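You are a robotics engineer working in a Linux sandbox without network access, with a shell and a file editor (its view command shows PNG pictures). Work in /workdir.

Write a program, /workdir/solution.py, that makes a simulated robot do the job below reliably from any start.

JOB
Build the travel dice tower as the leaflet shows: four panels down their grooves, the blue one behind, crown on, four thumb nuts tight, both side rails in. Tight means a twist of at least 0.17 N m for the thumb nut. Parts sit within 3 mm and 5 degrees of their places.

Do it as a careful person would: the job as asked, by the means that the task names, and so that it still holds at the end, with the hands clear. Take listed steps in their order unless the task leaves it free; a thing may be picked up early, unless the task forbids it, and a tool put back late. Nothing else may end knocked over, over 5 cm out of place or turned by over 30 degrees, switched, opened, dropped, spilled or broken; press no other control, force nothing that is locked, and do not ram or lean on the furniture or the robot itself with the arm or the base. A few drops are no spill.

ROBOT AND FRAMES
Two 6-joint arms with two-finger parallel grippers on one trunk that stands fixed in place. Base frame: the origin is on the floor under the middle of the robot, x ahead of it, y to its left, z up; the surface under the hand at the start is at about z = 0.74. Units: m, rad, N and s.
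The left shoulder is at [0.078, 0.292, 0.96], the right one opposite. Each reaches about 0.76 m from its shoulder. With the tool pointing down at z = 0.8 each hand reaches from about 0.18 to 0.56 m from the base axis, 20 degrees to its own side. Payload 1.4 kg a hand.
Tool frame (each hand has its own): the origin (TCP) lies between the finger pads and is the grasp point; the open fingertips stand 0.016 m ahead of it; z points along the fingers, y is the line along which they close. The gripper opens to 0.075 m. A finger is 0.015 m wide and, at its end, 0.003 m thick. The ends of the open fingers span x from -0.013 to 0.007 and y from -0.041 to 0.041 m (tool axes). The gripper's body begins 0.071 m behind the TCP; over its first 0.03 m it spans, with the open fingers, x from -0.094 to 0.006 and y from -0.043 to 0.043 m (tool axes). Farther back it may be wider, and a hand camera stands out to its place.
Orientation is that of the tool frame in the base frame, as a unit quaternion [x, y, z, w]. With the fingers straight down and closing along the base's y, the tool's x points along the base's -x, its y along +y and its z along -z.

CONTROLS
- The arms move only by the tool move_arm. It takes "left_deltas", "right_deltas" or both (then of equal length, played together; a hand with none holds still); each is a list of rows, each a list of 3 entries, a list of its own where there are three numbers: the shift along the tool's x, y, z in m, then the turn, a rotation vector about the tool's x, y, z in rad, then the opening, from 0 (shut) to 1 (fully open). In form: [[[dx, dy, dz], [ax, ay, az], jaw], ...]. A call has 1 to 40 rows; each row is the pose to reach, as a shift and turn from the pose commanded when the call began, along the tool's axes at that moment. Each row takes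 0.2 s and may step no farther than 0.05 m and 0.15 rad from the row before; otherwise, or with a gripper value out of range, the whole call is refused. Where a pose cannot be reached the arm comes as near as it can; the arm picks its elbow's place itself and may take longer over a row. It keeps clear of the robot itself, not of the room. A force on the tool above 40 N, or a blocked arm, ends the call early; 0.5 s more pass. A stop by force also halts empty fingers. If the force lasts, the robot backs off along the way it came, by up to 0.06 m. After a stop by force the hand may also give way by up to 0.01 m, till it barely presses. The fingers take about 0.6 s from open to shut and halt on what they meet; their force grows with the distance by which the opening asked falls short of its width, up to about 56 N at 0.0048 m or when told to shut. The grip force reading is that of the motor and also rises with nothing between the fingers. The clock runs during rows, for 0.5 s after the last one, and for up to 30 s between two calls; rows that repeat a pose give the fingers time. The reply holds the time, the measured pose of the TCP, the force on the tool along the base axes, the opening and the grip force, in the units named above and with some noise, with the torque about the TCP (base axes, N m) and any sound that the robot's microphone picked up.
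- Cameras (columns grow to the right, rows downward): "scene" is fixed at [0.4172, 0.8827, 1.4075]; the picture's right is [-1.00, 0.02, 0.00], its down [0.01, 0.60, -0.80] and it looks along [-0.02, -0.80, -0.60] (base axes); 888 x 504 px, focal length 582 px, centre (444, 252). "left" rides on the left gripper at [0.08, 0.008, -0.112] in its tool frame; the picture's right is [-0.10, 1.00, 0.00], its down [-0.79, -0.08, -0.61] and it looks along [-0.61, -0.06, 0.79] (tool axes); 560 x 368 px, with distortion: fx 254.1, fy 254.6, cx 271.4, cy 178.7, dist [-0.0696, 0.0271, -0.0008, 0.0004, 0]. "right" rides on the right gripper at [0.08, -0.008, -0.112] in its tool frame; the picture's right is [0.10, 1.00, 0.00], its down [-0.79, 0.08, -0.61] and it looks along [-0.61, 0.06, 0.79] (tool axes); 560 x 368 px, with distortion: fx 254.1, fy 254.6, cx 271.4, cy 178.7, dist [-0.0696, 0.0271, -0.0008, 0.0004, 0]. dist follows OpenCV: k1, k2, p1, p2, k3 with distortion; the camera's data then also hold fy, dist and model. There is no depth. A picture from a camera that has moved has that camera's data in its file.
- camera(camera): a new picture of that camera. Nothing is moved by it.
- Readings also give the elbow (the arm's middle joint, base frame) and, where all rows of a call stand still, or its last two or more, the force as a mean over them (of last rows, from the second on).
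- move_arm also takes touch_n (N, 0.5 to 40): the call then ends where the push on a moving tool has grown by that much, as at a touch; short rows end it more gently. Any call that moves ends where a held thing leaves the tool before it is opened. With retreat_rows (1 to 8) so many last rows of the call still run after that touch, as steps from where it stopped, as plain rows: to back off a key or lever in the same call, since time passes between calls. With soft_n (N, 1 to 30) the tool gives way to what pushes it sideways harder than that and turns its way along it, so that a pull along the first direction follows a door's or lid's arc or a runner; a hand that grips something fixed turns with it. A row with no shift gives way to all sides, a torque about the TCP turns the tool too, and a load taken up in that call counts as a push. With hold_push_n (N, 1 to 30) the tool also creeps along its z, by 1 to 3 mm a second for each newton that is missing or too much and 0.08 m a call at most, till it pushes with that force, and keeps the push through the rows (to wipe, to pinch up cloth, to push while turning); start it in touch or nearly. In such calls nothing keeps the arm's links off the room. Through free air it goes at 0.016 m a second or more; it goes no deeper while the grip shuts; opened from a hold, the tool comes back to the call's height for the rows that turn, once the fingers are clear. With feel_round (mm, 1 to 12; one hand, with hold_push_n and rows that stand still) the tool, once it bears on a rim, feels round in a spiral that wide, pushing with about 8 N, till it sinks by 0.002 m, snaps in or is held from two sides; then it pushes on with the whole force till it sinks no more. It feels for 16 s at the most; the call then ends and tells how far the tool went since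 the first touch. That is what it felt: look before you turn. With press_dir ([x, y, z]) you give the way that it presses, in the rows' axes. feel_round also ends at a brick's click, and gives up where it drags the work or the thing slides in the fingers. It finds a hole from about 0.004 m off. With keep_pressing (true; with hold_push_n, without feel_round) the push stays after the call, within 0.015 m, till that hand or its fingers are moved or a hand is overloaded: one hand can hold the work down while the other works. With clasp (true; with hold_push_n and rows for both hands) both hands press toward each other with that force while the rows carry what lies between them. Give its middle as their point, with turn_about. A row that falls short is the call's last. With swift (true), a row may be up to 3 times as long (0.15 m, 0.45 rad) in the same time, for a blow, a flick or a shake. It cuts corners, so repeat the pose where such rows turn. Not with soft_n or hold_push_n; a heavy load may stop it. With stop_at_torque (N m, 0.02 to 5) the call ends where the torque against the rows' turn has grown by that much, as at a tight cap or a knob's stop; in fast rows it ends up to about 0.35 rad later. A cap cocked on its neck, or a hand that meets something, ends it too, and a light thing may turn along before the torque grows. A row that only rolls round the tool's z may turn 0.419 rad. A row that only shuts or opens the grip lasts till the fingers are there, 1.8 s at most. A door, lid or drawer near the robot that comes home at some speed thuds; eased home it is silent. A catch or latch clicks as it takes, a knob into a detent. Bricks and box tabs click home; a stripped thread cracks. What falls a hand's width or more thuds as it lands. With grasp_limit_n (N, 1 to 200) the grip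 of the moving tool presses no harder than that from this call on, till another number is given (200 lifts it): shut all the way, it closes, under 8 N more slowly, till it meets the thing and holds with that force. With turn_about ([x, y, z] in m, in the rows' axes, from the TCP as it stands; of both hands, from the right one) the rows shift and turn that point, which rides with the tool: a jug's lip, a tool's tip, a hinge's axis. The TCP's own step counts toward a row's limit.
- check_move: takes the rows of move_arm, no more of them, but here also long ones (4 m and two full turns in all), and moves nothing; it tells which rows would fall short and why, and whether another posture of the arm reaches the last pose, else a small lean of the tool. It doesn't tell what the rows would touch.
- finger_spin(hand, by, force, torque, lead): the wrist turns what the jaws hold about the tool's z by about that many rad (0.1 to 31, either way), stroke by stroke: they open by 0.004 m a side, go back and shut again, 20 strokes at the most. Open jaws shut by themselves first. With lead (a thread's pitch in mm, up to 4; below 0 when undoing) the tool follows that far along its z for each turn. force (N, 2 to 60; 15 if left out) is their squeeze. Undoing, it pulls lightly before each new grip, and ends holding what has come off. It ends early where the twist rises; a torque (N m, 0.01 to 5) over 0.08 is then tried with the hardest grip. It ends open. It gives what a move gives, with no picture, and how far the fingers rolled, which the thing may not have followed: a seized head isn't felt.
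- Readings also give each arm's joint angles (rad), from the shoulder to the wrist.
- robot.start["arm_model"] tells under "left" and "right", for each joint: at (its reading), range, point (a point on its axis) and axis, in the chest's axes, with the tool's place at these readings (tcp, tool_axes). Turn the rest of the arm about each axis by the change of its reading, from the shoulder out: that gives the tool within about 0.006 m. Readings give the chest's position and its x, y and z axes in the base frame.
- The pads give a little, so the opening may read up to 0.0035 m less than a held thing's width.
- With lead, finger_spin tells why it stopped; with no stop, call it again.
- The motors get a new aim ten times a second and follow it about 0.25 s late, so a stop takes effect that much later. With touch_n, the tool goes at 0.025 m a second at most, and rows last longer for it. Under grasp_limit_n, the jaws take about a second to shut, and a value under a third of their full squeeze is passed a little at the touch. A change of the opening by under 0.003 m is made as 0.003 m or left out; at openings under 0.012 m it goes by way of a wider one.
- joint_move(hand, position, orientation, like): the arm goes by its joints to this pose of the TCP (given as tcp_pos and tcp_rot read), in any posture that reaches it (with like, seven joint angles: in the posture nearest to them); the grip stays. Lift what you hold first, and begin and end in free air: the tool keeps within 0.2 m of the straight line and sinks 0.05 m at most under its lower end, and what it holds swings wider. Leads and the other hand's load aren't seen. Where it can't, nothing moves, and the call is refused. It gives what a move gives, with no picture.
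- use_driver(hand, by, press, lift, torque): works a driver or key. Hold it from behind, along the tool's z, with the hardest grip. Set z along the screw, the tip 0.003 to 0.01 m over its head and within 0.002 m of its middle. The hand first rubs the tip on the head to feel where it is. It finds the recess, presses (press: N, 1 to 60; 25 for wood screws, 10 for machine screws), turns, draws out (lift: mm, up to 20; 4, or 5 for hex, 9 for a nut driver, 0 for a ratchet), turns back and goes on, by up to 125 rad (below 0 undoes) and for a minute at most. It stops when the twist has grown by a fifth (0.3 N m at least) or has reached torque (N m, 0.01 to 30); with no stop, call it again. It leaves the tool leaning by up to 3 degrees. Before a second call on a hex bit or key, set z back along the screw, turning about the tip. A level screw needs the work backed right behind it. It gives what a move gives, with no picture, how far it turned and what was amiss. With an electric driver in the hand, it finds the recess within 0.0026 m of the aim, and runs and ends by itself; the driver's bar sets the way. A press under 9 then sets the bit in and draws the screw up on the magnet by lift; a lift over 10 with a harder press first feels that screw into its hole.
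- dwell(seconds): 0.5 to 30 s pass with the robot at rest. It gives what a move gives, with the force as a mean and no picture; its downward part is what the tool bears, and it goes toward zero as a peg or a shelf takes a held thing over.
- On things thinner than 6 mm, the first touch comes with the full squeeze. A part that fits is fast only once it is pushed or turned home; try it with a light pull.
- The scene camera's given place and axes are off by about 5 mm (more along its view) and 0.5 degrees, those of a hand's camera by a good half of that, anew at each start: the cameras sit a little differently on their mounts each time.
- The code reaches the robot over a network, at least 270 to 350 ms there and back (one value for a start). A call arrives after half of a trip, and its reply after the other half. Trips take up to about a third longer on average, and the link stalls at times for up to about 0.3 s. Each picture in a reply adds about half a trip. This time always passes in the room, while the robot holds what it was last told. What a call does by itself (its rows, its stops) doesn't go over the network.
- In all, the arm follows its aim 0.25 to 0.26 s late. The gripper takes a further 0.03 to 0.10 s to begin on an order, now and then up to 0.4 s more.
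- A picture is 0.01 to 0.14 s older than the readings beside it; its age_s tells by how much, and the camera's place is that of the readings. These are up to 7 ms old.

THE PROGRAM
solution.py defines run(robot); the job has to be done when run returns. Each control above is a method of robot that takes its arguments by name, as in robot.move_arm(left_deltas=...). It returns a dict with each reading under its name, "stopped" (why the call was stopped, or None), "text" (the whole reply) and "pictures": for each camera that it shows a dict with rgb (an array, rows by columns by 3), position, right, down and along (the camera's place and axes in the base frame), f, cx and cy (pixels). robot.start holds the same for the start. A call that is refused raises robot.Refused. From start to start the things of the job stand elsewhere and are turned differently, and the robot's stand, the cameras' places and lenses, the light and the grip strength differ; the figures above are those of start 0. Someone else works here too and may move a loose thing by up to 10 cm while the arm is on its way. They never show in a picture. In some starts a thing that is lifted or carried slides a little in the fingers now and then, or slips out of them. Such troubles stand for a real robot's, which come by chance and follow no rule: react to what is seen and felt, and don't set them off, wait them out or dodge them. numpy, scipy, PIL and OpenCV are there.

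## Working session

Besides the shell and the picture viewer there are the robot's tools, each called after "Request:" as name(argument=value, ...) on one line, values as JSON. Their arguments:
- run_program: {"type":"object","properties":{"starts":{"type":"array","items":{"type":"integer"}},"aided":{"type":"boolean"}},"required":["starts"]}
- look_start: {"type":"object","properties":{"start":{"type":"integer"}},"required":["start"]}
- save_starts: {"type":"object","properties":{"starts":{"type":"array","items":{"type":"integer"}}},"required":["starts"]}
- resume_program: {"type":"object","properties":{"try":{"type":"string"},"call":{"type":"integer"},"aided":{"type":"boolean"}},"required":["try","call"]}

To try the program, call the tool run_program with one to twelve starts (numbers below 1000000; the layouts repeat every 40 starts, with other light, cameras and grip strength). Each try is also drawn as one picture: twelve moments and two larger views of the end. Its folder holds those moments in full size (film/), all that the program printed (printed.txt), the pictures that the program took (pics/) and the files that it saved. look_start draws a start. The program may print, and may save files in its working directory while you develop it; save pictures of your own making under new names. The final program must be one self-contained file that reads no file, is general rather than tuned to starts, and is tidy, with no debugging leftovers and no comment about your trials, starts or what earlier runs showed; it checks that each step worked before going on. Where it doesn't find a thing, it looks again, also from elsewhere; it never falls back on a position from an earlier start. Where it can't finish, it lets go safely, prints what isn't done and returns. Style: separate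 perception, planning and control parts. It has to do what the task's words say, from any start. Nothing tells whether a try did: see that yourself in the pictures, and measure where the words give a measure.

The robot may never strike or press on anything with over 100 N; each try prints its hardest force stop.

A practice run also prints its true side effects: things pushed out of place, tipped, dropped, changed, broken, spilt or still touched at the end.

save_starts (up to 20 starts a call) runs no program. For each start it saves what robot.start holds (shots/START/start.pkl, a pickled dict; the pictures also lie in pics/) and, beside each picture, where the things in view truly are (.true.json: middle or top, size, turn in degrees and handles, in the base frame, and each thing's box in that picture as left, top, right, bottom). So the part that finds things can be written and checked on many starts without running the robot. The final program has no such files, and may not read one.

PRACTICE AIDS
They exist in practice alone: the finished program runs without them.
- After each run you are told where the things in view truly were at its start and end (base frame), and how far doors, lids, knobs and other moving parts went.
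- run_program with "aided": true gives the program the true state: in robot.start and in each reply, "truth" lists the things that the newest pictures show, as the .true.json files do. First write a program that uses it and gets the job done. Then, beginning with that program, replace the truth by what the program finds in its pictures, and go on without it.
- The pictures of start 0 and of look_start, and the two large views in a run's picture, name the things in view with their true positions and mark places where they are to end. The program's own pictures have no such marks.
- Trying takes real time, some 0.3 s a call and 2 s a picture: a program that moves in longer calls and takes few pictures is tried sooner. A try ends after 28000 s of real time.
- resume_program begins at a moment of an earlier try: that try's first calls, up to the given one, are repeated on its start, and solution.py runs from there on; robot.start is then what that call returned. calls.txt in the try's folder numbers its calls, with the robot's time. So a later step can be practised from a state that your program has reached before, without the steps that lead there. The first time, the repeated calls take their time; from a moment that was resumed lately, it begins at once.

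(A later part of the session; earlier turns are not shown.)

Request:
run_program(starts=[300,301,302,303,304,305,306,307,308,309,310,311])

```text
start 300: the program ran to its end; ended at 1534 s after 628 calls; force stops 0; side effects: none; picture: runs/035_start300/film.png
truly, at the start (base frame, m): tower frame middle [0.358, -0.009, 0.827], turned 164.0 degrees; short yellow panel middle [0.322, 0.356, 0.798], turned -95.0 degrees; clear panel middle [0.336, 0.238, 0.815], turned -95.0 degrees; blue panel middle [0.431, 0.345, 0.815], turned -95.0 degrees; tall red panel middle [0.395, 0.232, 0.814], turned -95.0 degrees; square crown middle [0.431, -0.229, 0.752], turned -87.0 degrees; side rail middle [0.346, -0.349, 0.761], turned -87.0 degrees; side rail middle [0.338, -0.223, 0.761], turned -87.0 degrees; thumb nut middle [0.476, -0.325, 0.753], turned -87.0 degrees; thumb nut middle [0.479, -0.381, 0.753], turned -87.0 degrees; thumb nut middle [0.418, -0.329, 0.753], turned -87.0 degrees; thumb nut middle [0.404, -0.393, 0.753], turned 36.0 degrees; panel stand middle [0.371, 0.293, 0.753], turned -95.0 degrees; fittings tray middle [0.412, -0.282, 0.746], turned -87.0 degrees; red t-shirt middle [0.594, 0.577, 0.79], its own corners (two of the hem, then the upper outer ends) [[0.551, 0.478, 0.746], [0.569, 0.51, 0.745], [0.634, 0.48, 0.774], [0.619, 0.48, 0.748]], the middle of its top edge [0.616, 0.635, 0.823], 12% lying open; washing basket middle [0.6, 0.58, 0.782], turned -180.0 degrees
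truly, at the end (base frame, m): tower frame middle [0.316, 0.014, 0.827], turned -92.0 degrees; short yellow panel middle [0.316, 0.048, 0.841], turned 178.0 degrees; clear panel middle [0.272, 0.069, 0.825], turned -92.0 degrees; blue panel middle [0.362, 0.067, 0.825], turned 88.0 degrees; tall red panel middle [0.318, 0.09, 0.825], turned -2.0 degrees; square crown middle [0.317, 0.069, 0.899], turned 178.0 degrees; side rail middle [0.359, -0.04, 0.766], turned 88.0 degrees; side rail middle [0.269, -0.037, 0.766], turned -92.0 degrees; thumb nut middle [0.363, 0.112, 0.912], turned -88.0 degrees; thumb nut middle [0.271, 0.025, 0.912], turned -147.0 degrees; thumb nut middle [0.361, 0.022, 0.912], turned -149.0 degrees; thumb nut middle [0.273, 0.115, 0.912], turned 36.0 degrees; panel stand middle [0.371, 0.293, 0.753], turned -95.0 degrees; fittings tray middle [0.412, -0.282, 0.746], turned -87.0 degrees; red t-shirt middle [0.594, 0.577, 0.79], its own corners (two of the hem, then the upper outer ends) [[0.551, 0.478, 0.746], [0.569, 0.51, 0.745], [0.634, 0.48, 0.774], [0.619, 0.48, 0.748]], the middle of its top edge [0.616, 0.635, 0.823], 12% lying open; washing basket middle [0.6, 0.58, 0.782], turned -180.0 degrees
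The dice tower is built.

start 301: the program ran to its end; ended at 1487 s after 649 calls; force stops 0; side effects: none; picture: runs/035_start301/film.png
truly, at the start (base frame, m): tower frame middle [0.393, 0.057, 0.827], turned -17.0 degrees; short yellow panel middle [0.366, 0.378, 0.798], turned -78.0 degrees; clear panel middle [0.414, 0.27, 0.815], turned -78.0 degrees; blue panel middle [0.474, 0.401, 0.815], turned -78.0 degrees; tall red panel middle [0.473, 0.282, 0.814], turned -78.0 degrees; square crown middle [0.465, -0.171, 0.752], turned -78.0 degrees; side rail middle [0.399, -0.302, 0.761], turned -78.0 degrees; side rail middle [0.373, -0.179, 0.761], turned -78.0 degrees; thumb nut middle [0.524, -0.259, 0.753], turned -78.0 degrees; thumb nut middle [0.536, -0.314, 0.753], turned -78.0 degrees; thumb nut middle [0.467, -0.271, 0.753], turned -78.0 degrees; thumb nut middle [0.479, -0.326, 0.753], turned -78.0 degrees; panel stand middle [0.432, 0.333, 0.753], turned -78.0 degrees; fittings tray middle [0.455, -0.226, 0.746], turned -78.0 degrees
truly, at the end (base frame, m): tower frame middle [0.317, 0.031, 0.827], turned -80.0 degrees; short yellow panel middle [0.311, 0.065, 0.841], turned -170.0 degrees; clear panel middle [0.263, 0.078, 0.825], turned -80.0 degrees; blue panel middle [0.352, 0.093, 0.825], turned 100.0 degrees; tall red panel middle [0.304, 0.106, 0.825], turned 10.0 degrees; square crown middle [0.306, 0.085, 0.899], turned -170.0 degrees; side rail middle [0.37, -0.012, 0.766], turned 100.0 degrees; side rail middle [0.282, -0.028, 0.766], turned -80.0 degrees; thumb nut middle [0.359, 0.049, 0.912], turned -115.0 degrees; thumb nut middle [0.343, 0.138, 0.912], turned -69.0 degrees; thumb nut middle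 [0.255, 0.122, 0.912], turned -84.0 degrees; thumb nut middle [0.271, 0.033, 0.912], turned -149.0 degrees; panel stand middle [0.432, 0.333, 0.753], turned -78.0 degrees; fittings tray middle [0.455, -0.226, 0.746], turned -78.0 degrees
The dice tower is built.

start 302: the program ran to its end; ended at 1642 s after 674 calls; force stops 0; side effects: none; picture: runs/035_start302/film.png
truly, at the start (base frame, m): tower frame middle [0.343, 0.068, 0.827], turned -44.0 degrees; short yellow panel middle [0.332, 0.396, 0.798], turned -85.0 degrees; clear panel middle [0.367, 0.283, 0.815], turned -85.0 degrees; blue panel middle [0.442, 0.406, 0.815], turned -85.0 degrees; tall red panel middle [0.426, 0.288, 0.814], turned -85.0 degrees; square crown middle [0.418, -0.178, 0.752], turned -92.0 degrees; side rail middle [0.322, -0.289, 0.761], turned -92.0 degrees; side rail middle [0.327, -0.163, 0.761], turned -92.0 degrees; thumb nut middle [0.463, -0.263, 0.753], turned -1.0 degrees; thumb nut middle [0.451, -0.334, 0.753], turned -92.0 degrees; thumb nut middle [0.395, -0.276, 0.753], turned -92.0 degrees; thumb nut middle [0.393, -0.332, 0.753], turned -92.0 degrees; panel stand middle [0.392, 0.343, 0.753], turned -85.0 degrees; fittings tray middle [0.394, -0.229, 0.746], turned -92.0 degrees
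truly, at the end (base frame, m): tower frame middle [0.276, 0.055, 0.827], turned -90.0 degrees; short yellow panel middle [0.275, 0.089, 0.841], turned 180.0 degrees; clear panel middle [0.231, 0.109, 0.825], turned -90.0 degrees; blue panel middle [0.321, 0.109, 0.825], turned 90.0 degrees; tall red panel middle [0.276, 0.131, 0.825], turned 0.0 degrees; square crown middle [0.275, 0.11, 0.899], turned 0.0 degrees; side rail middle [0.321, 0.002, 0.766], turned -90.0 degrees; side rail middle [0.231, 0.003, 0.766], turned -91.0 degrees; thumb nut middle [0.321, 0.154, 0.912], turned -31.0 degrees; thumb nut middle [0.231, 0.155, 0.912], turned -93.0 degrees; thumb nut middle [0.321, 0.064, 0.912], turned -29.0 degrees; thumb nut middle [0.231, 0.065, 0.912], turned -121.0 degrees; panel stand middle [0.392, 0.343, 0.753], turned -85.0 degrees; fittings tray middle [0.394, -0.229, 0.746], turned -92.0 degrees; red t-shirt middle [0.594, 0.626, 0.79], its own corners (two of the hem, then the upper outer ends) [[0.551, 0.528, 0.746], [0.569, 0.56, 0.745], [0.634, 0.53, 0.774], [0.619, 0.53, 0.748]], the middle of its top edge [0.616, 0.684, 0.823], 12% lying open
fit the nut 1: the left hand finds no place to look from
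fit the nut 4: the fingers missed the nut 4
The dice tower is built.

start 303: the program ran to its end; ended at 1778 s after 734 calls; force stops 0; side effects: none; picture: runs/035_start303/film.png
truly, at the start (base frame, m): tower frame middle [0.427, -0.007, 0.827], turned 148.0 degrees; short yellow panel middle [0.363, 0.311, 0.798], turned -91.0 degrees; clear panel middle [0.386, 0.194, 0.815], turned -91.0 degrees; blue panel middle [0.473, 0.309, 0.815], turned -91.0 degrees; tall red panel middle [0.446, 0.193, 0.814], turned -91.0 degrees; square crown middle [0.476, -0.283, 0.752], turned -87.0 degrees; side rail middle [0.384, -0.388, 0.761], turned -88.0 degrees; side rail middle [0.381, -0.262, 0.761], turned -88.0 degrees; thumb nut middle [0.515, -0.368, 0.753], turned -88.0 degrees; thumb nut middle [0.516, -0.424, 0.753], turned -88.0 degrees; thumb nut middle [0.457, -0.37, 0.753], turned -88.0 degrees; thumb nut middle [0.458, -0.426, 0.753], turned -88.0 degrees; panel stand middle [0.417, 0.252, 0.753], turned -91.0 degrees; fittings tray middle [0.452, -0.323, 0.746], turned -88.0 degrees
truly, at the end (base frame, m): tower frame middle [0.294, -0.038, 0.827], turned -91.0 degrees; short yellow panel middle [0.294, -0.004, 0.841], turned 179.0 degrees; clear panel middle [0.25, 0.018, 0.825], turned -91.0 degrees; blue panel middle [0.339, 0.016, 0.825], turned 89.0 degrees; tall red panel middle [0.295, 0.038, 0.825], turned -1.0 degrees; square crown middle [0.294, 0.016, 0.899], turned -91.0 degrees; side rail middle [0.247, -0.089, 0.766], turned 89.0 degrees; side rail middle [0.337, -0.091, 0.766], turned -91.0 degrees; thumb nut middle [0.339, -0.029, 0.912], turned -178.0 degrees; thumb nut middle [0.249, -0.027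, 0.912], turned -95.0 degrees; thumb nut middle [0.341, 0.061, 0.912], turned -118.0 degrees; thumb nut middle [0.251, 0.063, 0.912], turned -118.0 degrees; panel stand middle [0.417, 0.252, 0.753], turned -91.0 degrees; fittings tray middle [0.452, -0.323, 0.746], turned -88.0 degrees; red t-shirt middle [0.644, 0.526, 0.79], its own corners (two of the hem, then the upper outer ends) [[0.601, 0.428, 0.746], [0.619, 0.46, 0.745], [0.684, 0.43, 0.774], [0.669, 0.43, 0.748]], the middle of its top edge [0.666, 0.584, 0.823], 12% lying open
fit the crown: the right arm stopped: stopped in row 6 (right hand): the held thing left the tool; the commanded pose is now the measured one
fit the nut 3: the right arm stopped: stopped in row 5 (right hand): the held thing left the tool; the commanded pose is now the measured one
The dice tower is built.

start 304: the program ran to its end; ended at 1678 s after 668 calls; force stops 0; side effects: none; picture: runs/035_start304/film.png
truly, at the start (base frame, m): tower frame middle [0.368, 0.077, 0.827], turned -72.0 degrees; short yellow panel middle [0.335, 0.408, 0.798], turned -90.0 degrees; clear panel middle [0.36, 0.292, 0.815], turned -90.0 degrees; blue panel middle [0.445, 0.408, 0.815], turned -90.0 degrees; tall red panel middle [0.419, 0.292, 0.814], turned -90.0 degrees; square crown middle [0.416, -0.175, 0.752], turned -94.0 degrees; side rail middle [0.316, -0.282, 0.761], turned -94.0 degrees; side rail middle [0.325, -0.157, 0.761], turned -94.0 degrees; thumb nut middle [0.448, -0.276, 0.753], turned -94.0 degrees; thumb nut middle [0.444, -0.332, 0.753], turned -94.0 degrees; thumb nut middle [0.402, -0.263, 0.753], turned -121.0 degrees; thumb nut middle [0.386, -0.328, 0.753], turned -94.0 degrees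; fittings tray middle [0.39, -0.225, 0.746], turned -94.0 degrees; panel stand middle [0.39, 0.35, 0.753], turned -90.0 degrees; travel tower leaflet middle [0.684, -0.158, 0.873], turned -100.0 degrees
truly, at the end (base frame, m): tower frame middle [0.278, 0.068, 0.827], turned -88.0 degrees; short yellow panel middle [0.278, 0.102, 0.841], turned -178.0 degrees; clear panel middle [0.232, 0.121, 0.825], turned -88.0 degrees; blue panel middle [0.322, 0.124, 0.825], turned 92.0 degrees; tall red panel middle [0.276, 0.144, 0.825], turned 2.0 degrees; square crown middle [0.277, 0.124, 0.899], turned -178.0 degrees; side rail middle [0.236, 0.014, 0.766], turned -88.0 degrees; side rail middle [0.326, 0.018, 0.766], turned -88.0 degrees; thumb nut middle [0.233, 0.076, 0.912], turned -124.0 degrees; thumb nut middle [0.32, 0.169, 0.912], turned -91.0 degrees; thumb nut middle [0.323, 0.079, 0.912], turned -166.0 degrees; panel stand middle [0.39, 0.35, 0.753], turned -90.0 degrees; fittings tray middle [0.39, -0.225, 0.746], turned -94.0 degrees; red t-shirt middle [0.594, 0.627, 0.79], its own corners (two of the hem, then the upper outer ends) [[0.551, 0.528, 0.746], [0.569, 0.56, 0.745], [0.634, 0.53, 0.774], [0.619, 0.53, 0.748]], the middle of its top edge [0.616, 0.685, 0.823], 12% lying open
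fit the blue: the blue did not go in
fit the nut 3: the fingers missed the nut 3
The dice tower is built.

start 305: the program ran to its end; ended at 1635 s after 675 calls; force stops 0; side effects: none; picture: runs/035_start305/film.png
truly, at the start (base frame, m): tower frame middle [0.324, 0.029, 0.827], turned 165.0 degrees; short yellow panel middle [0.237, 0.347, 0.798], turned -89.0 degrees; clear panel middle [0.265, 0.232, 0.815], turned -89.0 degrees; blue panel middle [0.347, 0.35, 0.815], turned -89.0 degrees; tall red panel middle [0.324, 0.233, 0.814], turned -89.0 degrees; square crown middle [0.387, -0.23, 0.752], turned -106.0 degrees; side rail middle [0.268, -0.316, 0.761], turned -106.0 degrees; side rail middle [0.302, -0.195, 0.761], turned -106.0 degrees; thumb nut middle [0.399, -0.336, 0.753], turned -106.0 degrees; thumb nut middle [0.384, -0.39, 0.753], turned -106.0 degrees; thumb nut middle [0.343, -0.32, 0.753], turned -106.0 degrees; thumb nut middle [0.328, -0.374, 0.753], turned -106.0 degrees; fittings tray middle [0.352, -0.274, 0.746], turned -106.0 degrees; panel stand middle [0.293, 0.291, 0.753], turned -89.0 degrees; travel tower leaflet middle [0.628, -0.245, 0.873], turned -88.0 degrees
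truly, at the end (base frame, m): tower frame middle [0.275, 0.017, 0.827], turned -94.0 degrees; short yellow panel middle [0.277, 0.05, 0.841], turned 176.0 degrees; clear panel middle [0.234, 0.074, 0.825], turned -94.0 degrees; blue panel middle [0.323, 0.068, 0.825], turned 86.0 degrees; tall red panel middle [0.28, 0.092, 0.825], turned -4.0 degrees; square crown middle [0.278, 0.071, 0.899], turned 176.0 degrees; side rail middle [0.317, -0.038, 0.766], turned -93.0 degrees; side rail middle [0.227, -0.033, 0.766], turned -93.0 degrees; thumb nut middle [0.231, 0.029, 0.912], turned -97.0 degrees; thumb nut middle [0.326, 0.114, 0.912], turned -102.0 degrees; thumb nut middle [0.236, 0.119, 0.912], turned -144.0 degrees; thumb nut middle [0.32, 0.024, 0.912], turned -112.0 degrees; panel stand middle [0.292, 0.291, 0.753], turned -89.0 degrees; fittings tray middle [0.352, -0.274, 0.746], turned -106.0 degrees; red t-shirt middle [0.544, 0.576, 0.79], its own corners (two of the hem, then the upper outer ends) [[0.501, 0.478, 0.746], [0.519, 0.51, 0.745], [0.584, 0.48, 0.774], [0.569, 0.48, 0.748]], the middle of its top edge [0.566, 0.634, 0.823], 12% lying open; washing basket middle [0.55, 0.58, 0.782], turned 180.0 degrees
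fit the nut 3: the fingers missed the nut 3
The dice tower is built.

start 306: the program ran to its end; ended at 1548 s after 655 calls; force stops 0; side effects: none; picture: runs/035_start306/film.png
truly, at the start (base frame, m): tower frame middle [0.443, -0.049, 0.827], turned -163.0 degrees; short yellow panel middle [0.375, 0.256, 0.798], turned -89.0 degrees; clear panel middle [0.403, 0.141, 0.815], turned -89.0 degrees; blue panel middle [0.485, 0.259, 0.815], turned -89.0 degrees; tall red panel middle [0.462, 0.142, 0.814], turned -89.0 degrees; square crown middle [0.468, -0.314, 0.752], turned -86.0 degrees; side rail middle [0.384, -0.435, 0.761], turned -86.0 degrees; side rail middle [0.375, -0.309, 0.761], turned -86.0 degrees; thumb nut middle [0.513, -0.41, 0.753], turned -86.0 degrees; thumb nut middle [0.517, -0.466, 0.753], turned -86.0 degrees; thumb nut middle [0.456, -0.414, 0.753], turned -86.0 degrees; thumb nut middle [0.469, -0.475, 0.753], turned -71.0 degrees; panel stand middle [0.431, 0.199, 0.753], turned -89.0 degrees; fittings tray middle [0.449, -0.367, 0.746], turned -86.0 degrees
truly, at the end (base frame, m): tower frame middle [0.331, -0.06, 0.827], turned -102.0 degrees; short yellow panel middle [0.337, -0.027, 0.841], turned 168.0 degrees; clear panel middle [0.298, 0.003, 0.825], turned -102.0 degrees; blue panel middle [0.386, -0.015, 0.825], turned -102.0 degrees; tall red panel middle [0.346, 0.014, 0.825], turned -12.0 degrees; square crown middle [0.342, -0.007, 0.899], turned 78.0 degrees; side rail middle [0.276, -0.102, 0.766], turned 78.0 degrees; side rail middle [0.364, -0.12, 0.766], turned 78.0 degrees; thumb nut middle [0.307, 0.047, 0.912], turned -96.0 degrees; thumb nut middle [0.377, -0.06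, 0.912], turned -96.0 degrees; thumb nut middle [0.395, 0.029, 0.912], turned -97.0 degrees; thumb nut middle [0.289, -0.042, 0.912], turned 162.0 degrees; fittings tray middle [0.449, -0.367, 0.746], turned -86.0 degrees; panel stand middle [0.431, 0.199, 0.753], turned -89.0 degrees; red t-shirt middle [0.644, 0.476, 0.79], its own corners (two of the hem, then the upper outer ends) [[0.601, 0.378, 0.746], [0.619, 0.41, 0.745], [0.684, 0.38, 0.774], [0.669, 0.38, 0.748]], the middle of its top edge [0.666, 0.534, 0.823], 12% lying open; washing basket middle [0.65, 0.48, 0.782], turned 180.0 degrees
The dice tower is built.

start 307: the program ran to its end; ended at 1640 s after 677 calls; force stops 0; side effects: none; picture: runs/035_start307/film.png
truly, at the start (base frame, m): tower frame middle [0.483, 0.084, 0.827], turned -76.0 degrees; short yellow panel middle [0.347, 0.408, 0.798], turned -89.0 degrees; clear panel middle [0.374, 0.292, 0.815], turned -89.0 degrees; blue panel middle [0.458, 0.409, 0.815], turned -89.0 degrees; tall red panel middle [0.433, 0.293, 0.814], turned -89.0 degrees; square crown middle [0.478, -0.16, 0.752], turned -88.0 degrees; side rail middle [0.39, -0.278, 0.761], turned -88.0 degrees; side rail middle [0.385, -0.152, 0.761], turned -88.0 degrees; thumb nut middle [0.52, -0.257, 0.753], turned -88.0 degrees; thumb nut middle [0.538, -0.325, 0.753], turned -122.0 degrees; thumb nut middle [0.462, -0.259, 0.753], turned -88.0 degrees; thumb nut middle [0.464, -0.315, 0.753], turned -88.0 degrees; fittings tray middle [0.458, -0.212, 0.746], turned -88.0 degrees; panel stand middle [0.403, 0.351, 0.753], turned -89.0 degrees
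truly, at the end (base frame, m): tower frame middle [0.307, 0.065, 0.827], turned -92.0 degrees; short yellow panel middle [0.309, 0.099, 0.841], turned 178.0 degrees; clear panel middle [0.265, 0.12, 0.825], turned -92.0 degrees; blue panel middle [0.355, 0.118, 0.825], turned 88.0 degrees; tall red panel middle [0.31, 0.14, 0.825], turned -2.0 degrees; square crown middle [0.31, 0.12, 0.899], turned 178.0 degrees; side rail middle [0.351, 0.011, 0.766], turned -92.0 degrees; side rail middle [0.261, 0.014, 0.766], turned -92.0 degrees; thumb nut middle [0.353, 0.073, 0.912], turned -28.0 degrees; thumb nut middle [0.263, 0.076, 0.912], turned -126.0 degrees; thumb nut middle [0.356, 0.163, 0.912], turned -121.0 degrees; thumb nut middle [0.266, 0.166, 0.912], turned -88.0 degrees; panel stand middle [0.403, 0.351, 0.753], turned -89.0 degrees; fittings tray middle [0.458, -0.212, 0.746], turned -88.0 degrees
fit the nut 2: the fingers missed the nut 2
fit the nut 4: the nut 4 is not where it was
The dice tower is built.

start 308: the program ran to its end; ended at 1528 s after 626 calls; force stops 0; side effects: none; picture: runs/035_start308/film.png
truly, at the start (base frame, m): tower frame middle [0.415, -0.016, 0.827], turned 104.0 degrees; short yellow panel middle [0.335, 0.308, 0.798], turned -90.0 degrees; clear panel middle [0.36, 0.192, 0.815], turned -90.0 degrees; blue panel middle [0.445, 0.308, 0.815], turned -90.0 degrees; tall red panel middle [0.419, 0.192, 0.814], turned -90.0 degrees; square crown middle [0.401, -0.276, 0.752], turned -84.0 degrees; side rail middle [0.322, -0.4, 0.761], turned -84.0 degrees; side rail middle [0.308, -0.275, 0.761], turned -84.0 degrees; thumb nut middle [0.45, -0.37, 0.753], turned -84.0 degrees;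 thumb nut middle [0.456, -0.426, 0.753], turned -84.0 degrees; thumb nut middle [0.395, -0.387, 0.753], turned -139.0 degrees; thumb nut middle [0.399, -0.432, 0.753], turned -84.0 degrees; fittings tray middle [0.384, -0.33, 0.746], turned -84.0 degrees; panel stand middle [0.39, 0.25, 0.753], turned -90.0 degrees; red t-shirt middle [0.594, 0.526, 0.79], its own corners (two of the hem, then the upper outer ends) [[0.551, 0.428, 0.746], [0.569, 0.46, 0.745], [0.634, 0.43, 0.774], [0.619, 0.43, 0.748]], the middle of its top edge [0.616, 0.584, 0.823], 12% lying open; washing basket middle [0.6, 0.53, 0.782], turned 180.0 degrees
truly, at the end (base frame, m): tower frame middle [0.296, -0.016, 0.827], turned -90.0 degrees; short yellow panel middle [0.296, 0.018, 0.841], turned 180.0 degrees; clear panel middle [0.251, 0.038, 0.825], turned -90.0 degrees; blue panel middle [0.341, 0.038, 0.825], turned 90.0 degrees; tall red panel middle [0.296, 0.06, 0.825], turned 0.0 degrees; square crown middle [0.297, 0.039, 0.899], turned 180.0 degrees; side rail middle [0.341, -0.068, 0.766], turned 90.0 degrees; side rail middle [0.251, -0.068, 0.766], turned 90.0 degrees; thumb nut middle [0.341, -0.007, 0.912], turned -174.0 degrees; thumb nut middle [0.251, 0.084, 0.912], turned -113.0 degrees; thumb nut middle [0.251, -0.006, 0.912], turned 100.0 degrees; thumb nut middle [0.341, 0.083, 0.912], turned -100.0 degrees; fittings tray middle [0.384, -0.33, 0.746], turned -84.0 degrees; panel stand middle [0.39, 0.25, 0.753], turned -90.0 degrees; red t-shirt middle [0.594, 0.526, 0.79], its own corners (two of the hem, then the upper outer ends) [[0.551, 0.428, 0.746], [0.569, 0.46, 0.745], [0.634, 0.43, 0.774], [0.619, 0.43, 0.748]], the middle of its top edge [0.616, 0.584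, 0.823], 12% lying open; washing basket middle [0.6, 0.53, 0.782], turned 180.0 degrees
The dice tower is built.

start 309: the program ran to its end; ended at 1607 s after 654 calls; force stops 0; side effects: none; picture: runs/035_start309/film.png
truly, at the start (base frame, m): tower frame middle [0.408, 0.075, 0.827], turned 129.0 degrees; short yellow panel middle [0.385, 0.408, 0.798], turned -90.0 degrees; clear panel middle [0.41, 0.292, 0.815], turned -90.0 degrees; blue panel middle [0.495, 0.408, 0.815], turned -90.0 degrees; tall red panel middle [0.469, 0.292, 0.814], turned -90.0 degrees; square crown middle [0.479, -0.17, 0.752], turned -91.0 degrees; side rail middle [0.385, -0.283, 0.761], turned -91.0 degrees; side rail middle [0.387, -0.157, 0.761], turned -91.0 degrees; thumb nut middle [0.516, -0.269, 0.753], turned -91.0 degrees; thumb nut middle [0.528, -0.312, 0.753], turned -166.0 degrees; thumb nut middle [0.458, -0.268, 0.753], turned -91.0 degrees; thumb nut middle [0.457, -0.324, 0.753], turned -91.0 degrees; fittings tray middle [0.456, -0.221, 0.746], turned -91.0 degrees; panel stand middle [0.44, 0.35, 0.753], turned -90.0 degrees
truly, at the end (base frame, m): tower frame middle [0.311, 0.057, 0.827], turned -90.0 degrees; short yellow panel middle [0.311, 0.091, 0.841], turned 180.0 degrees; clear panel middle [0.266, 0.112, 0.825], turned 90.0 degrees; blue panel middle [0.356, 0.112, 0.825], turned 90.0 degrees; tall red panel middle [0.311, 0.133, 0.825], turned 0.0 degrees; square crown middle [0.311, 0.112, 0.899], turned -180.0 degrees; side rail middle [0.266, 0.005, 0.766], turned -91.0 degrees; side rail middle [0.356, 0.005, 0.766], turned -91.0 degrees; thumb nut middle [0.356, 0.157, 0.912], turned -119.0 degrees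; thumb nut middle [0.266, 0.067, 0.912], turned 142.0 degrees; thumb nut middle [0.266, 0.157, 0.912], turned -122.0 degrees; thumb nut middle [0.356, 0.067, 0.912], turned -150.0 degrees; panel stand middle [0.44, 0.35, 0.753], turned -90.0 degrees; fittings tray middle [0.456, -0.221, 0.746], turned -91.0 degrees
fit the rail 2: the rail 2 is not where it was
The dice tower is built.

start 310: the program ran to its end; ended at 2030 s after 845 calls; force stops 0; side effects: none; picture: runs/035_start310/film.png
truly, at the start (base frame, m): tower frame middle [0.331, 0.125, 0.827], turned -75.0 degrees; short yellow panel middle [0.318, 0.46, 0.798], turned -92.0 degrees; clear panel middle [0.338, 0.343, 0.815], turned -92.0 degrees; blue panel middle [0.428, 0.455, 0.815], turned -92.0 degrees; tall red panel middle [0.398, 0.341, 0.814], turned -92.0 degrees; square crown middle [0.429, -0.127, 0.752], turned -84.0 degrees; side rail middle [0.349, -0.25, 0.761], turned -84.0 degrees; side rail middle [0.337, -0.125, 0.761], turned -84.0 degrees; thumb nut middle [0.478, -0.221, 0.753], turned -84.0 degrees; thumb nut middle [0.483, -0.277, 0.753], turned -84.0 degrees; thumb nut middle [0.424, -0.215, 0.753], turned 9.0 degrees; thumb nut middle [0.426, -0.283, 0.753], turned -84.0 degrees; fittings tray middle [0.413, -0.181, 0.746], turned -84.0 degrees; panel stand middle [0.371, 0.4, 0.753], turned -92.0 degrees
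truly, at the end (base frame, m): tower frame middle [0.353, 0.089, 0.827], turned -79.0 degrees; short yellow panel middle [0.346, 0.123, 0.841], turned -169.0 degrees; clear panel middle [0.298, 0.135, 0.825], turned 101.0 degrees; blue panel middle [0.387, 0.152, 0.825], turned 101.0 degrees; tall red panel middle [0.338, 0.164, 0.825], turned 11.0 degrees; square crown middle [0.343, 0.143, 0.899], turned -169.0 degrees; side rail middle [0.319, 0.029, 0.766], turned -79.0 degrees; side rail middle [0.337, -0.125, 0.761], turned -84.0 degrees; thumb nut middle [0.29, 0.179, 0.912], turned -98.0 degrees; thumb nut middle [0.307, 0.091, 0.912], turned -117.0 degrees; thumb nut middle [0.395, 0.108, 0.912], turned -7.0 degrees; thumb nut middle [0.378, 0.196, 0.912], turned 173.0 degrees; panel stand middle [0.371, 0.4, 0.753], turned -92.0 degrees; fittings tray middle [0.413, -0.181, 0.746], turned -84.0 degrees
fit the blue: the blue did not go in
fit the nut 2: the nut 2 is not where it was
fit the rail 1: the rail 1 does not go home
fit the rail 1: the rail 1 does not go home
fit the rail 1: the rail 1 did not go in
fit the rail 1: the right arm has no free way
fit the rail 1: the rail 1 does not go home
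fit the rail 1: the rail 1 did not go in
fit the rail 1: the rail 1 did not go in
Not done: fit the rail 1, fit the rail 2

start 311: the program ran to its end; ended at 1478 s after 641 calls; force stops 0; side effects: none; picture: runs/035_start311/film.png
truly, at the start (base frame, m): tower frame middle [0.342, 0.045, 0.827], turned 96.0 degrees; short yellow panel middle [0.301, 0.366, 0.798], turned -92.0 degrees; clear panel middle [0.321, 0.249, 0.815], turned -92.0 degrees; blue panel middle [0.411, 0.362, 0.815], turned -92.0 degrees; tall red panel middle [0.381, 0.247, 0.814], turned -92.0 degrees; square crown middle [0.418, -0.202, 0.752], turned 76.0 degrees; side rail middle [0.32, -0.325, 0.761], turned -89.0 degrees; side rail middle [0.319, -0.199, 0.761], turned -89.0 degrees; thumb nut middle [0.451, -0.308, 0.753], turned -89.0 degrees; thumb nut middle [0.451, -0.364, 0.753], turned -89.0 degrees; thumb nut middle [0.393, -0.309, 0.753], turned -89.0 degrees; thumb nut middle [0.393, -0.365, 0.753], turned -89.0 degrees; fittings tray middle [0.389, -0.261, 0.746], turned -90.0 degrees; panel stand middle [0.354, 0.306, 0.753], turned -92.0 degrees; red t-shirt middle [0.594, 0.576, 0.79], its own corners (two of the hem, then the upper outer ends) [[0.551, 0.478, 0.746], [0.569, 0.51, 0.745], [0.634, 0.48, 0.774], [0.619, 0.48, 0.748]], the middle of its top edge [0.616, 0.634, 0.823], 12% lying open; travel tower leaflet middle [0.704, -0.226, 0.873], turned -89.0 degrees
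truly, at the end (base frame, m): tower frame middle [0.296, 0.014, 0.827], turned -89.0 degrees; short yellow panel middle [0.296, 0.048, 0.841], turned -179.0 degrees; clear panel middle [0.25, 0.067, 0.825], turned -89.0 degrees; blue panel middle [0.34, 0.07, 0.825], turned 91.0 degrees; tall red panel middle [0.295, 0.09, 0.825], turned 1.0 degrees; square crown middle [0.295, 0.069, 0.899], turned 91.0 degrees; side rail middle [0.253, -0.039, 0.766], turned 91.0 degrees; side rail middle [0.343, -0.037, 0.766], turned -89.0 degrees; thumb nut middle [0.251, 0.023, 0.912], turned -180.0 degrees; thumb nut middle [0.249, 0.113, 0.912], turned -91.0 degrees; thumb nut middle [0.339, 0.115, 0.912], turned -93.0 degrees; thumb nut middle [0.341, 0.025, 0.912], turned -147.0 degrees; panel stand middle [0.354, 0.306, 0.753], turned -92.0 degrees; fittings tray middle [0.389, -0.261, 0.746], turned -90.0 degrees; red t-shirt middle [0.594, 0.576, 0.79], its own corners (two of the hem, then the upper outer ends) [[0.551, 0.478, 0.746], [0.569, 0.51, 0.745], [0.634, 0.48, 0.774], [0.619, 0.48, 0.748]], the middle of its top edge [0.616, 0.634, 0.823], 12% lying open; washing basket middle [0.6, 0.58, 0.782], turned 180.0 degrees
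The dice tower is built.
```

```bash
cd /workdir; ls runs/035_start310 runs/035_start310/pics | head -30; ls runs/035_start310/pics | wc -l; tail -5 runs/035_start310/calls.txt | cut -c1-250
```

```text
runs/035_start310:
calls.txt
film
film.png
pics
printed.txt
solution.py

runs/035_start310/pics:
000_left.json
000_left.png
000_right.json
000_right.png
000_scene.json
000_scene.png
003_right.json
003_right.png
006_right.json
006_right.png
008_left.json
008_left.png
012_left.json
012_left.png
016_left.json
016_left.png
019_left.json
019_left.png
023_right.json
023_right.png
026_right.json
470
841 2019.1 s move_arm
842 2020.7 s move_arm
843 2022.6 s move_arm
844 2025.6 s move_arm
845 2030.0 s move_arm
```

View /workdir/runs/035_start310/film.png

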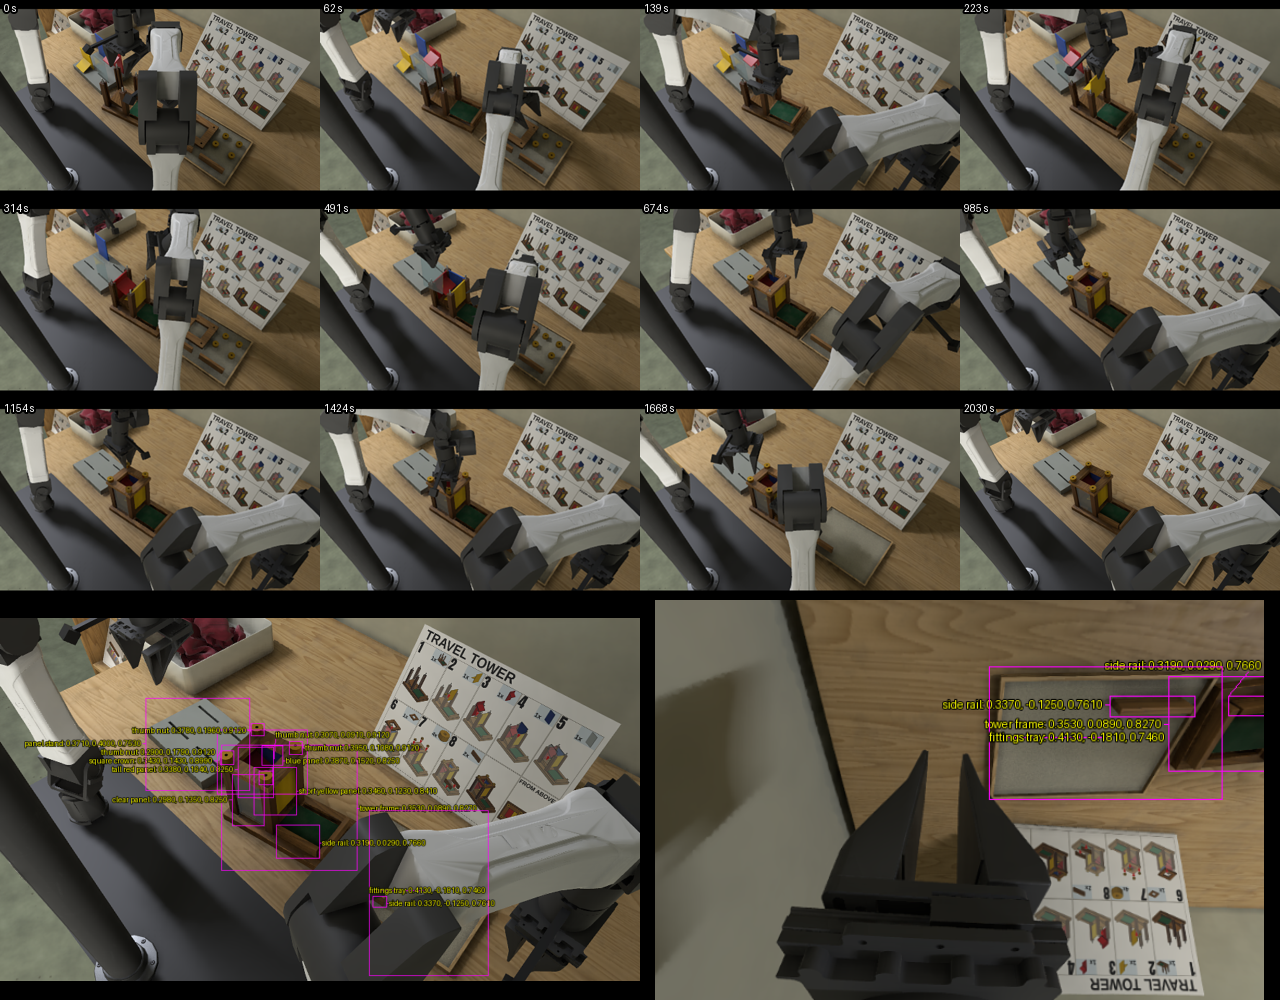

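View /workdir/runs/035_start304/film.png

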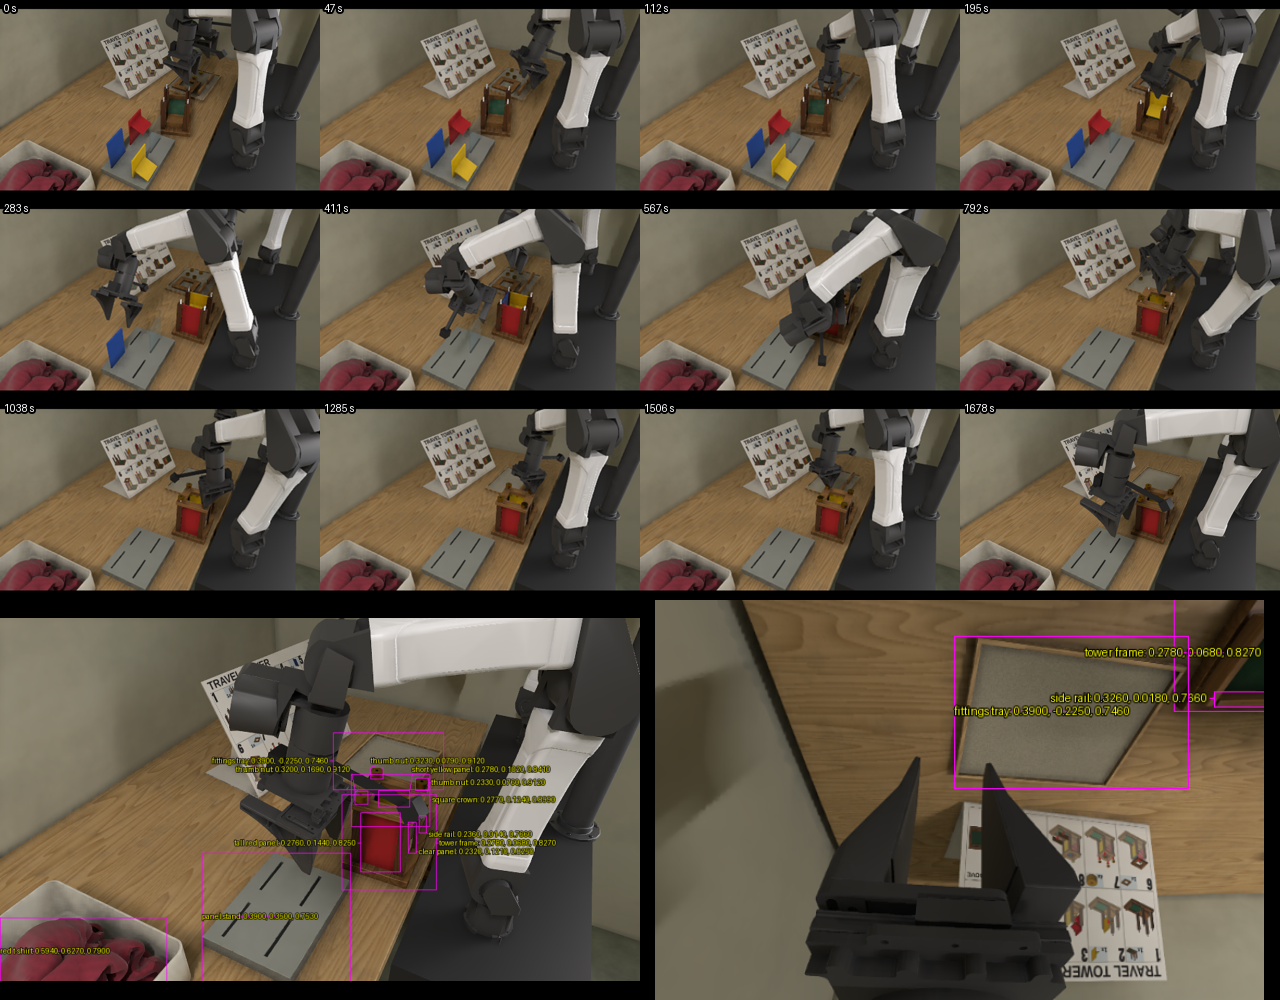

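```bash
cd /workdir; ls runs/035_start310/pics/*.png | sed 's/.*\///' | awk -F_ '$1>=600' | tr '\n' ' '; echo; ls runs/035_start304/pics/*.png | sed 's/.*\///' | awk -F_ '$1>=590' | tr '\n' ' '; cat mont.py; cat runs/035_start310/pics/843_* 2>/dev/null | head -c 600; cat dev/harness.py
```

```text
601_left.png 605_left.png 621_left.png 625_left.png 633_left.png 637_left.png 641_left.png 645_left.png 649_left.png 654_left.png 658_left.png 662_left.png 666_left.png 670_left.png 684_left.png 689_right.png 696_right.png 700_right.png 701_left.png 703_right.png 704_left.png 710_left.png 711_right.png 714_right.png 715_left.png 717_left.png 722_left.png 723_left.png 724_right.png 725_left.png 727_right.png 735_right.png 738_right.png 739_left.png 741_right.png 742_left.png 750_left.png 751_right.png 754_right.png 755_left.png 760_left.png 761_left.png 762_right.png 763_left.png 765_right.png 772_right.png 775_right.png 776_left.png 778_right.png 779_left.png 800_left.png 803_left.png 805_right.png 806_left.png 808_right.png 809_left.png 815_left.png 816_right.png 819_right.png 820_left.png 822_left.png 828_left.png 830_left.png 831_right.png 832_left.png 834_right.png 841_right.png 845_right.png 846_left.png 848_right.png 849_left.png 851_right.png 852_left.png 871_left.png 875_right.png 876_left.png 878_right.png 879_left.png 898_right.png 
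594_left.png 598_left.png 605_left.png 609_left.png 614_left.png 618_left.png 622_left.png 626_left.png 630_left.png 634_left.png 638_left.png 643_left.png 660_left.png 664_right.png 670_right.png 674_right.png 675_left.png 677_right.png 678_left.png 684_left.png 685_right.png 688_right.png 689_left.png 691_right.png 699_right.png 702_right.png 703_left.png 705_right.png 706_left.png 712_left.png 713_right.png 716_right.png 717_left.png 719_left.png import sys, cv2, numpy as np
def mont(files, cols, out, scale=1.0, labels=None):
    ims=[cv2.imread(f) if isinstance(f,str) else f for f in files]
    ims=[cv2.resize(i,None,fx=scale,fy=scale,interpolation=cv2.INTER_AREA if scale<1 else cv2.INTER_CUBIC) for i in ims]
    h=max(i.shape[0] for i in ims); w=max(i.shape[1] for i in ims)
    rows=(len(ims)+cols-1)//cols
    M=np.zeros((rows*h,cols*w,3),np.uint8)
    for k,i in enumerate(ims):
        y,x=(k//cols)*h,(k%cols)*w
        M[y:y+i.shape[0],x:x+i.shape[1]]=i
        if labels: cv2.putText(M,str(labels[k]),(x+4,y+16),0,0.55,(0,255,255),2)
    cv2.imwrite(out,M)
if __name__=='__main__':
    out=sys.argv[1]; cols=int(sys.argv[2]); sc=float(sys.argv[3]); fs=sys.argv[4:]
    mont(fs,cols,out,sc,[f.split('/')[-1][:-4] for f in fs])


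# ---- dev harness
import sys as _sys, pickle as _pk, time as _tm, os as _os, traceback as _tb, copy as _cp
np.set_printoptions(precision=4, suppress=True, linewidth=170)
class _Spy:
    def __init__(s, robot, n=0):
        s.seen = {}
        s._r, s.n, s.start, s.Refused, s.clock, s.log, s.b, s.truth = robot, n, robot.start, robot.Refused, 0, [], None, robot.start.get('truth')
    def __getattr__(s, k):
        f = getattr(s._r, k)
        def g(**kw):
            r = f(**kw); s.n += 1; s.clock = r.get('clock', s.clock); s.truth = r.get('truth') or s.truth
            e = dict(n=s.n, f=k, kw=kw, r={a: b for a, b in r.items() if a not in ('pictures', 'text')}, aim=dict(s.b.arms.aim) if s.b else None)
            if k not in ('camera','move_arm') or r.get('stopped') or set(r) - _KEYS: print('#', s.n, k, [l for l in r.get('text','').split('\n') if not l.startswith(('left_','right_','chest','head','clock','left joints','right joints'))])
            if k == 'camera' and s.b:
                w = s.b.world
                e['pic'] = {a: b for a, b in r['pictures'][kw['camera']].items() if a != 'rgb'}
                cv2.imwrite('p%04d.png' % s.n, np.ascontiguousarray(r['pictures'][kw['camera']]['rgb'][:, :, ::-1]))
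                _pk.dump(dict(e=e, x=w.x, P=w.P, q=w.q, opening=w.opening, mount=w.mount, edge=w.table_edge, things={n: (t.parent, t.T) for n, t in w.things.items()}), open('p%04d.pkl' % s.n, 'wb'))
            s.log.append(e)
            if r.get('truth'):
                for x in r['truth']:
                    if x['name'] in ('tower frame', 'panel stand', 'fittings tray', 'square crown') or x['name'].endswith('panel'):
                        o = s.seen.get(x['name']); c = np.r_[x['centre'], x['yaw'] / 1000, x.get('tilt', 0) / 1000]
                        if o is not None and abs(c - o).max() > 0.0025 and (x['name'] in ('tower frame', 'panel stand', 'fittings tray')): print('  TRUE MOVE', x['name'], o, '->', c)
                        if o is None or abs(c - o).max() > 0.0025: s.seen[x['name']] = c
            return r
        return g
_SPY = None
_KEYS = {'stopped', 'clock', 'text', 'pictures', 'truth', 'taken', 'head pan, tilt', 'chest position', 'chest axes'} | {h + k for h in SIDE for k in ('_tcp_pos', '_tcp_rot', '_force', '_mean force', '_ft_torque', '_grip_width', '_grip_force', '_joint angles', '_elbow', " joints allow a turn about the tool's z of")}
_print = print
_LOG = open('log.txt', 'w')
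def print(*a, loud=False):
    _print('[%d %.0fs]' % (_SPY.n, _SPY.clock), *a, flush=True, file=_LOG)
    if loud or _sys._getframe(1).f_code.co_name == 'insist': _print(*a)
_rec = World.recognise
def _rec2(w, view, name, wider=()):
    T0 = w.pose(name); w._seen = []; t = _tm.process_time()
    r = _rec(w, view, name, wider)
    d = apart(T0, w.pose(name))
    if r is not None: print('  see', view.hand[0], name, r, ' '.join(w._seen), 'moved %.1f %.1f' % (d[0] * 1e3, math.degrees(d[1])), '%.1fs' % (_tm.process_time() - t))
    return r
World.recognise = _rec2
_sig = World.sight
def _sig2(w, view, name, *a, **k):
    s = _sig(w, view, name, *a, **k)
    if hasattr(w, '_seen'): w._seen.append('-' if s is None else '(%.2f n%d c%.1f s%.0f)' % (s.merit(), s.size, s.colour, w.surprise(view.hand, name, s)))
    return s
World.sight = _sig2
_scan = World.scan
def _scan2(w, view, name, *a, **k):
    F = _scan(w, view, name, *a, **k); print('  scan', name, ' '.join('%.2f' % f.merit() for f in F)); return F
World.scan = _scan2
def _after(method, report):
    f = getattr(Builder, method)
    def g(b, *a, **k):
        r = f(b, *a, **k); print(*report(b, r, *a)); return r
    setattr(Builder, method, g)
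_after('take', lambda b, r, hand, name, grip: ('gripped', name, b.world.opening[hand]))
_after('watch', lambda b, r, hand, way: ('watch', way.values(b.world.relative(way.name, 'frame')), 'doubt %.2f' % (1000 * r)))
_after('has_entered', lambda b, r, hand, way: ('entered', r, way.values(b.world.relative(way.name, 'frame'))))
_after('steer', lambda b, r, hand, way, *rows: ('steer', np.array(rows[-1]), '->', r, b.arms.reply[hand + '_force']))
_after('has_stuck', lambda b, r, name: ('seated', untwist(inv(SEAT[name]) @ b.world.relative(name, 'frame')), b.over_seat(name), r))
_after('tighten', lambda b, r, hand, *a: ('twists', r, b.arms.reply[hand + '_ft_torque']))
_after('study_nut', lambda b, r, name: ('postures', posture_of(b.world.pose(name))))
def _save(b, label):
    r, b.arms.robot = b.arms.robot, None; lt = b.world.latest
    b.world.latest = {h: _cp.copy(v) for h, v in lt.items()}
    for v in b.world.latest.values(): v.cache = {}
    _pk.dump((_SPY.n, {k: v for k, v in vars(b).items() if k not in ('world', 'arms')}, {k: v for k, v in vars(b.arms).items() if k != 'world'},
              {k: v for k, v in vars(b.world).items() if k not in ('things', 'fingers', 'latest')}, {h: vars(v) for h, v in b.world.latest.items()},
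              {n: (t.parent, t.T, t.last_seen, t.taken_from) for n, t in b.world.things.items()}), open('ck_%s.pkl' % label.replace(' ', '_'), 'wb'))
    b.arms.robot, b.world.latest = r, lt
def _load(path):
    n, vb, va, vw, lt, th = _pk.load(open(path, 'rb'))
    b = Builder.__new__(Builder); vars(b).update(vb)
    w = b.world = World(_pk.load(open('/workdir/shots/0/start.pkl', 'rb'))); vars(w).update(vw)
    for h, v in lt.items(): w.latest[h] = View.__new__(View); vars(w.latest[h]).update(v); vars(w.latest[h]).setdefault('glare', np.zeros((368, 560), np.float32))
    for k, v in th.items(): t = w.things[k]; t.parent, t.T, t.last_seen, t.taken_from = (v + (None, None))[:4]
    w.charted = vw.get('charted', True)
    b.arms = Arms.__new__(Arms); vars(b.arms).update(va); b.arms.world = w
    return n, b
def run(robot):
    global _SPY
    _SPY = _Spy(robot)
    if RESUME:
        _SPY.n, b = _load(RESUME[0]); b.arms.robot = _SPY
    else: b = Builder(_SPY)
    _SPY.b = b
    steps = b.steps() + [('clear the hands', None, b.clear_hands)]; names = [t[0] for t in steps]
    try:
        for title, subject, step in steps[names.index(RESUME[1]) if RESUME else 0:]:
            print('=====', title); _save(b, title)
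            if title == STOP_AT: break
            if hasattr(b, 'insist'):
                if not b.insist(title, subject, step): print('NOT DONE', title, loud=True); b.insist(*steps[-1]); break
            else: step()
        else: print('ALL DONE', loud=True); _save(b, 'end')
    except Exception as e: print(_tb.format_exc()); _print(title, repr(e))
    finally: _pk.dump(_SPY.log, open('calls.pkl', 'wb'))
```

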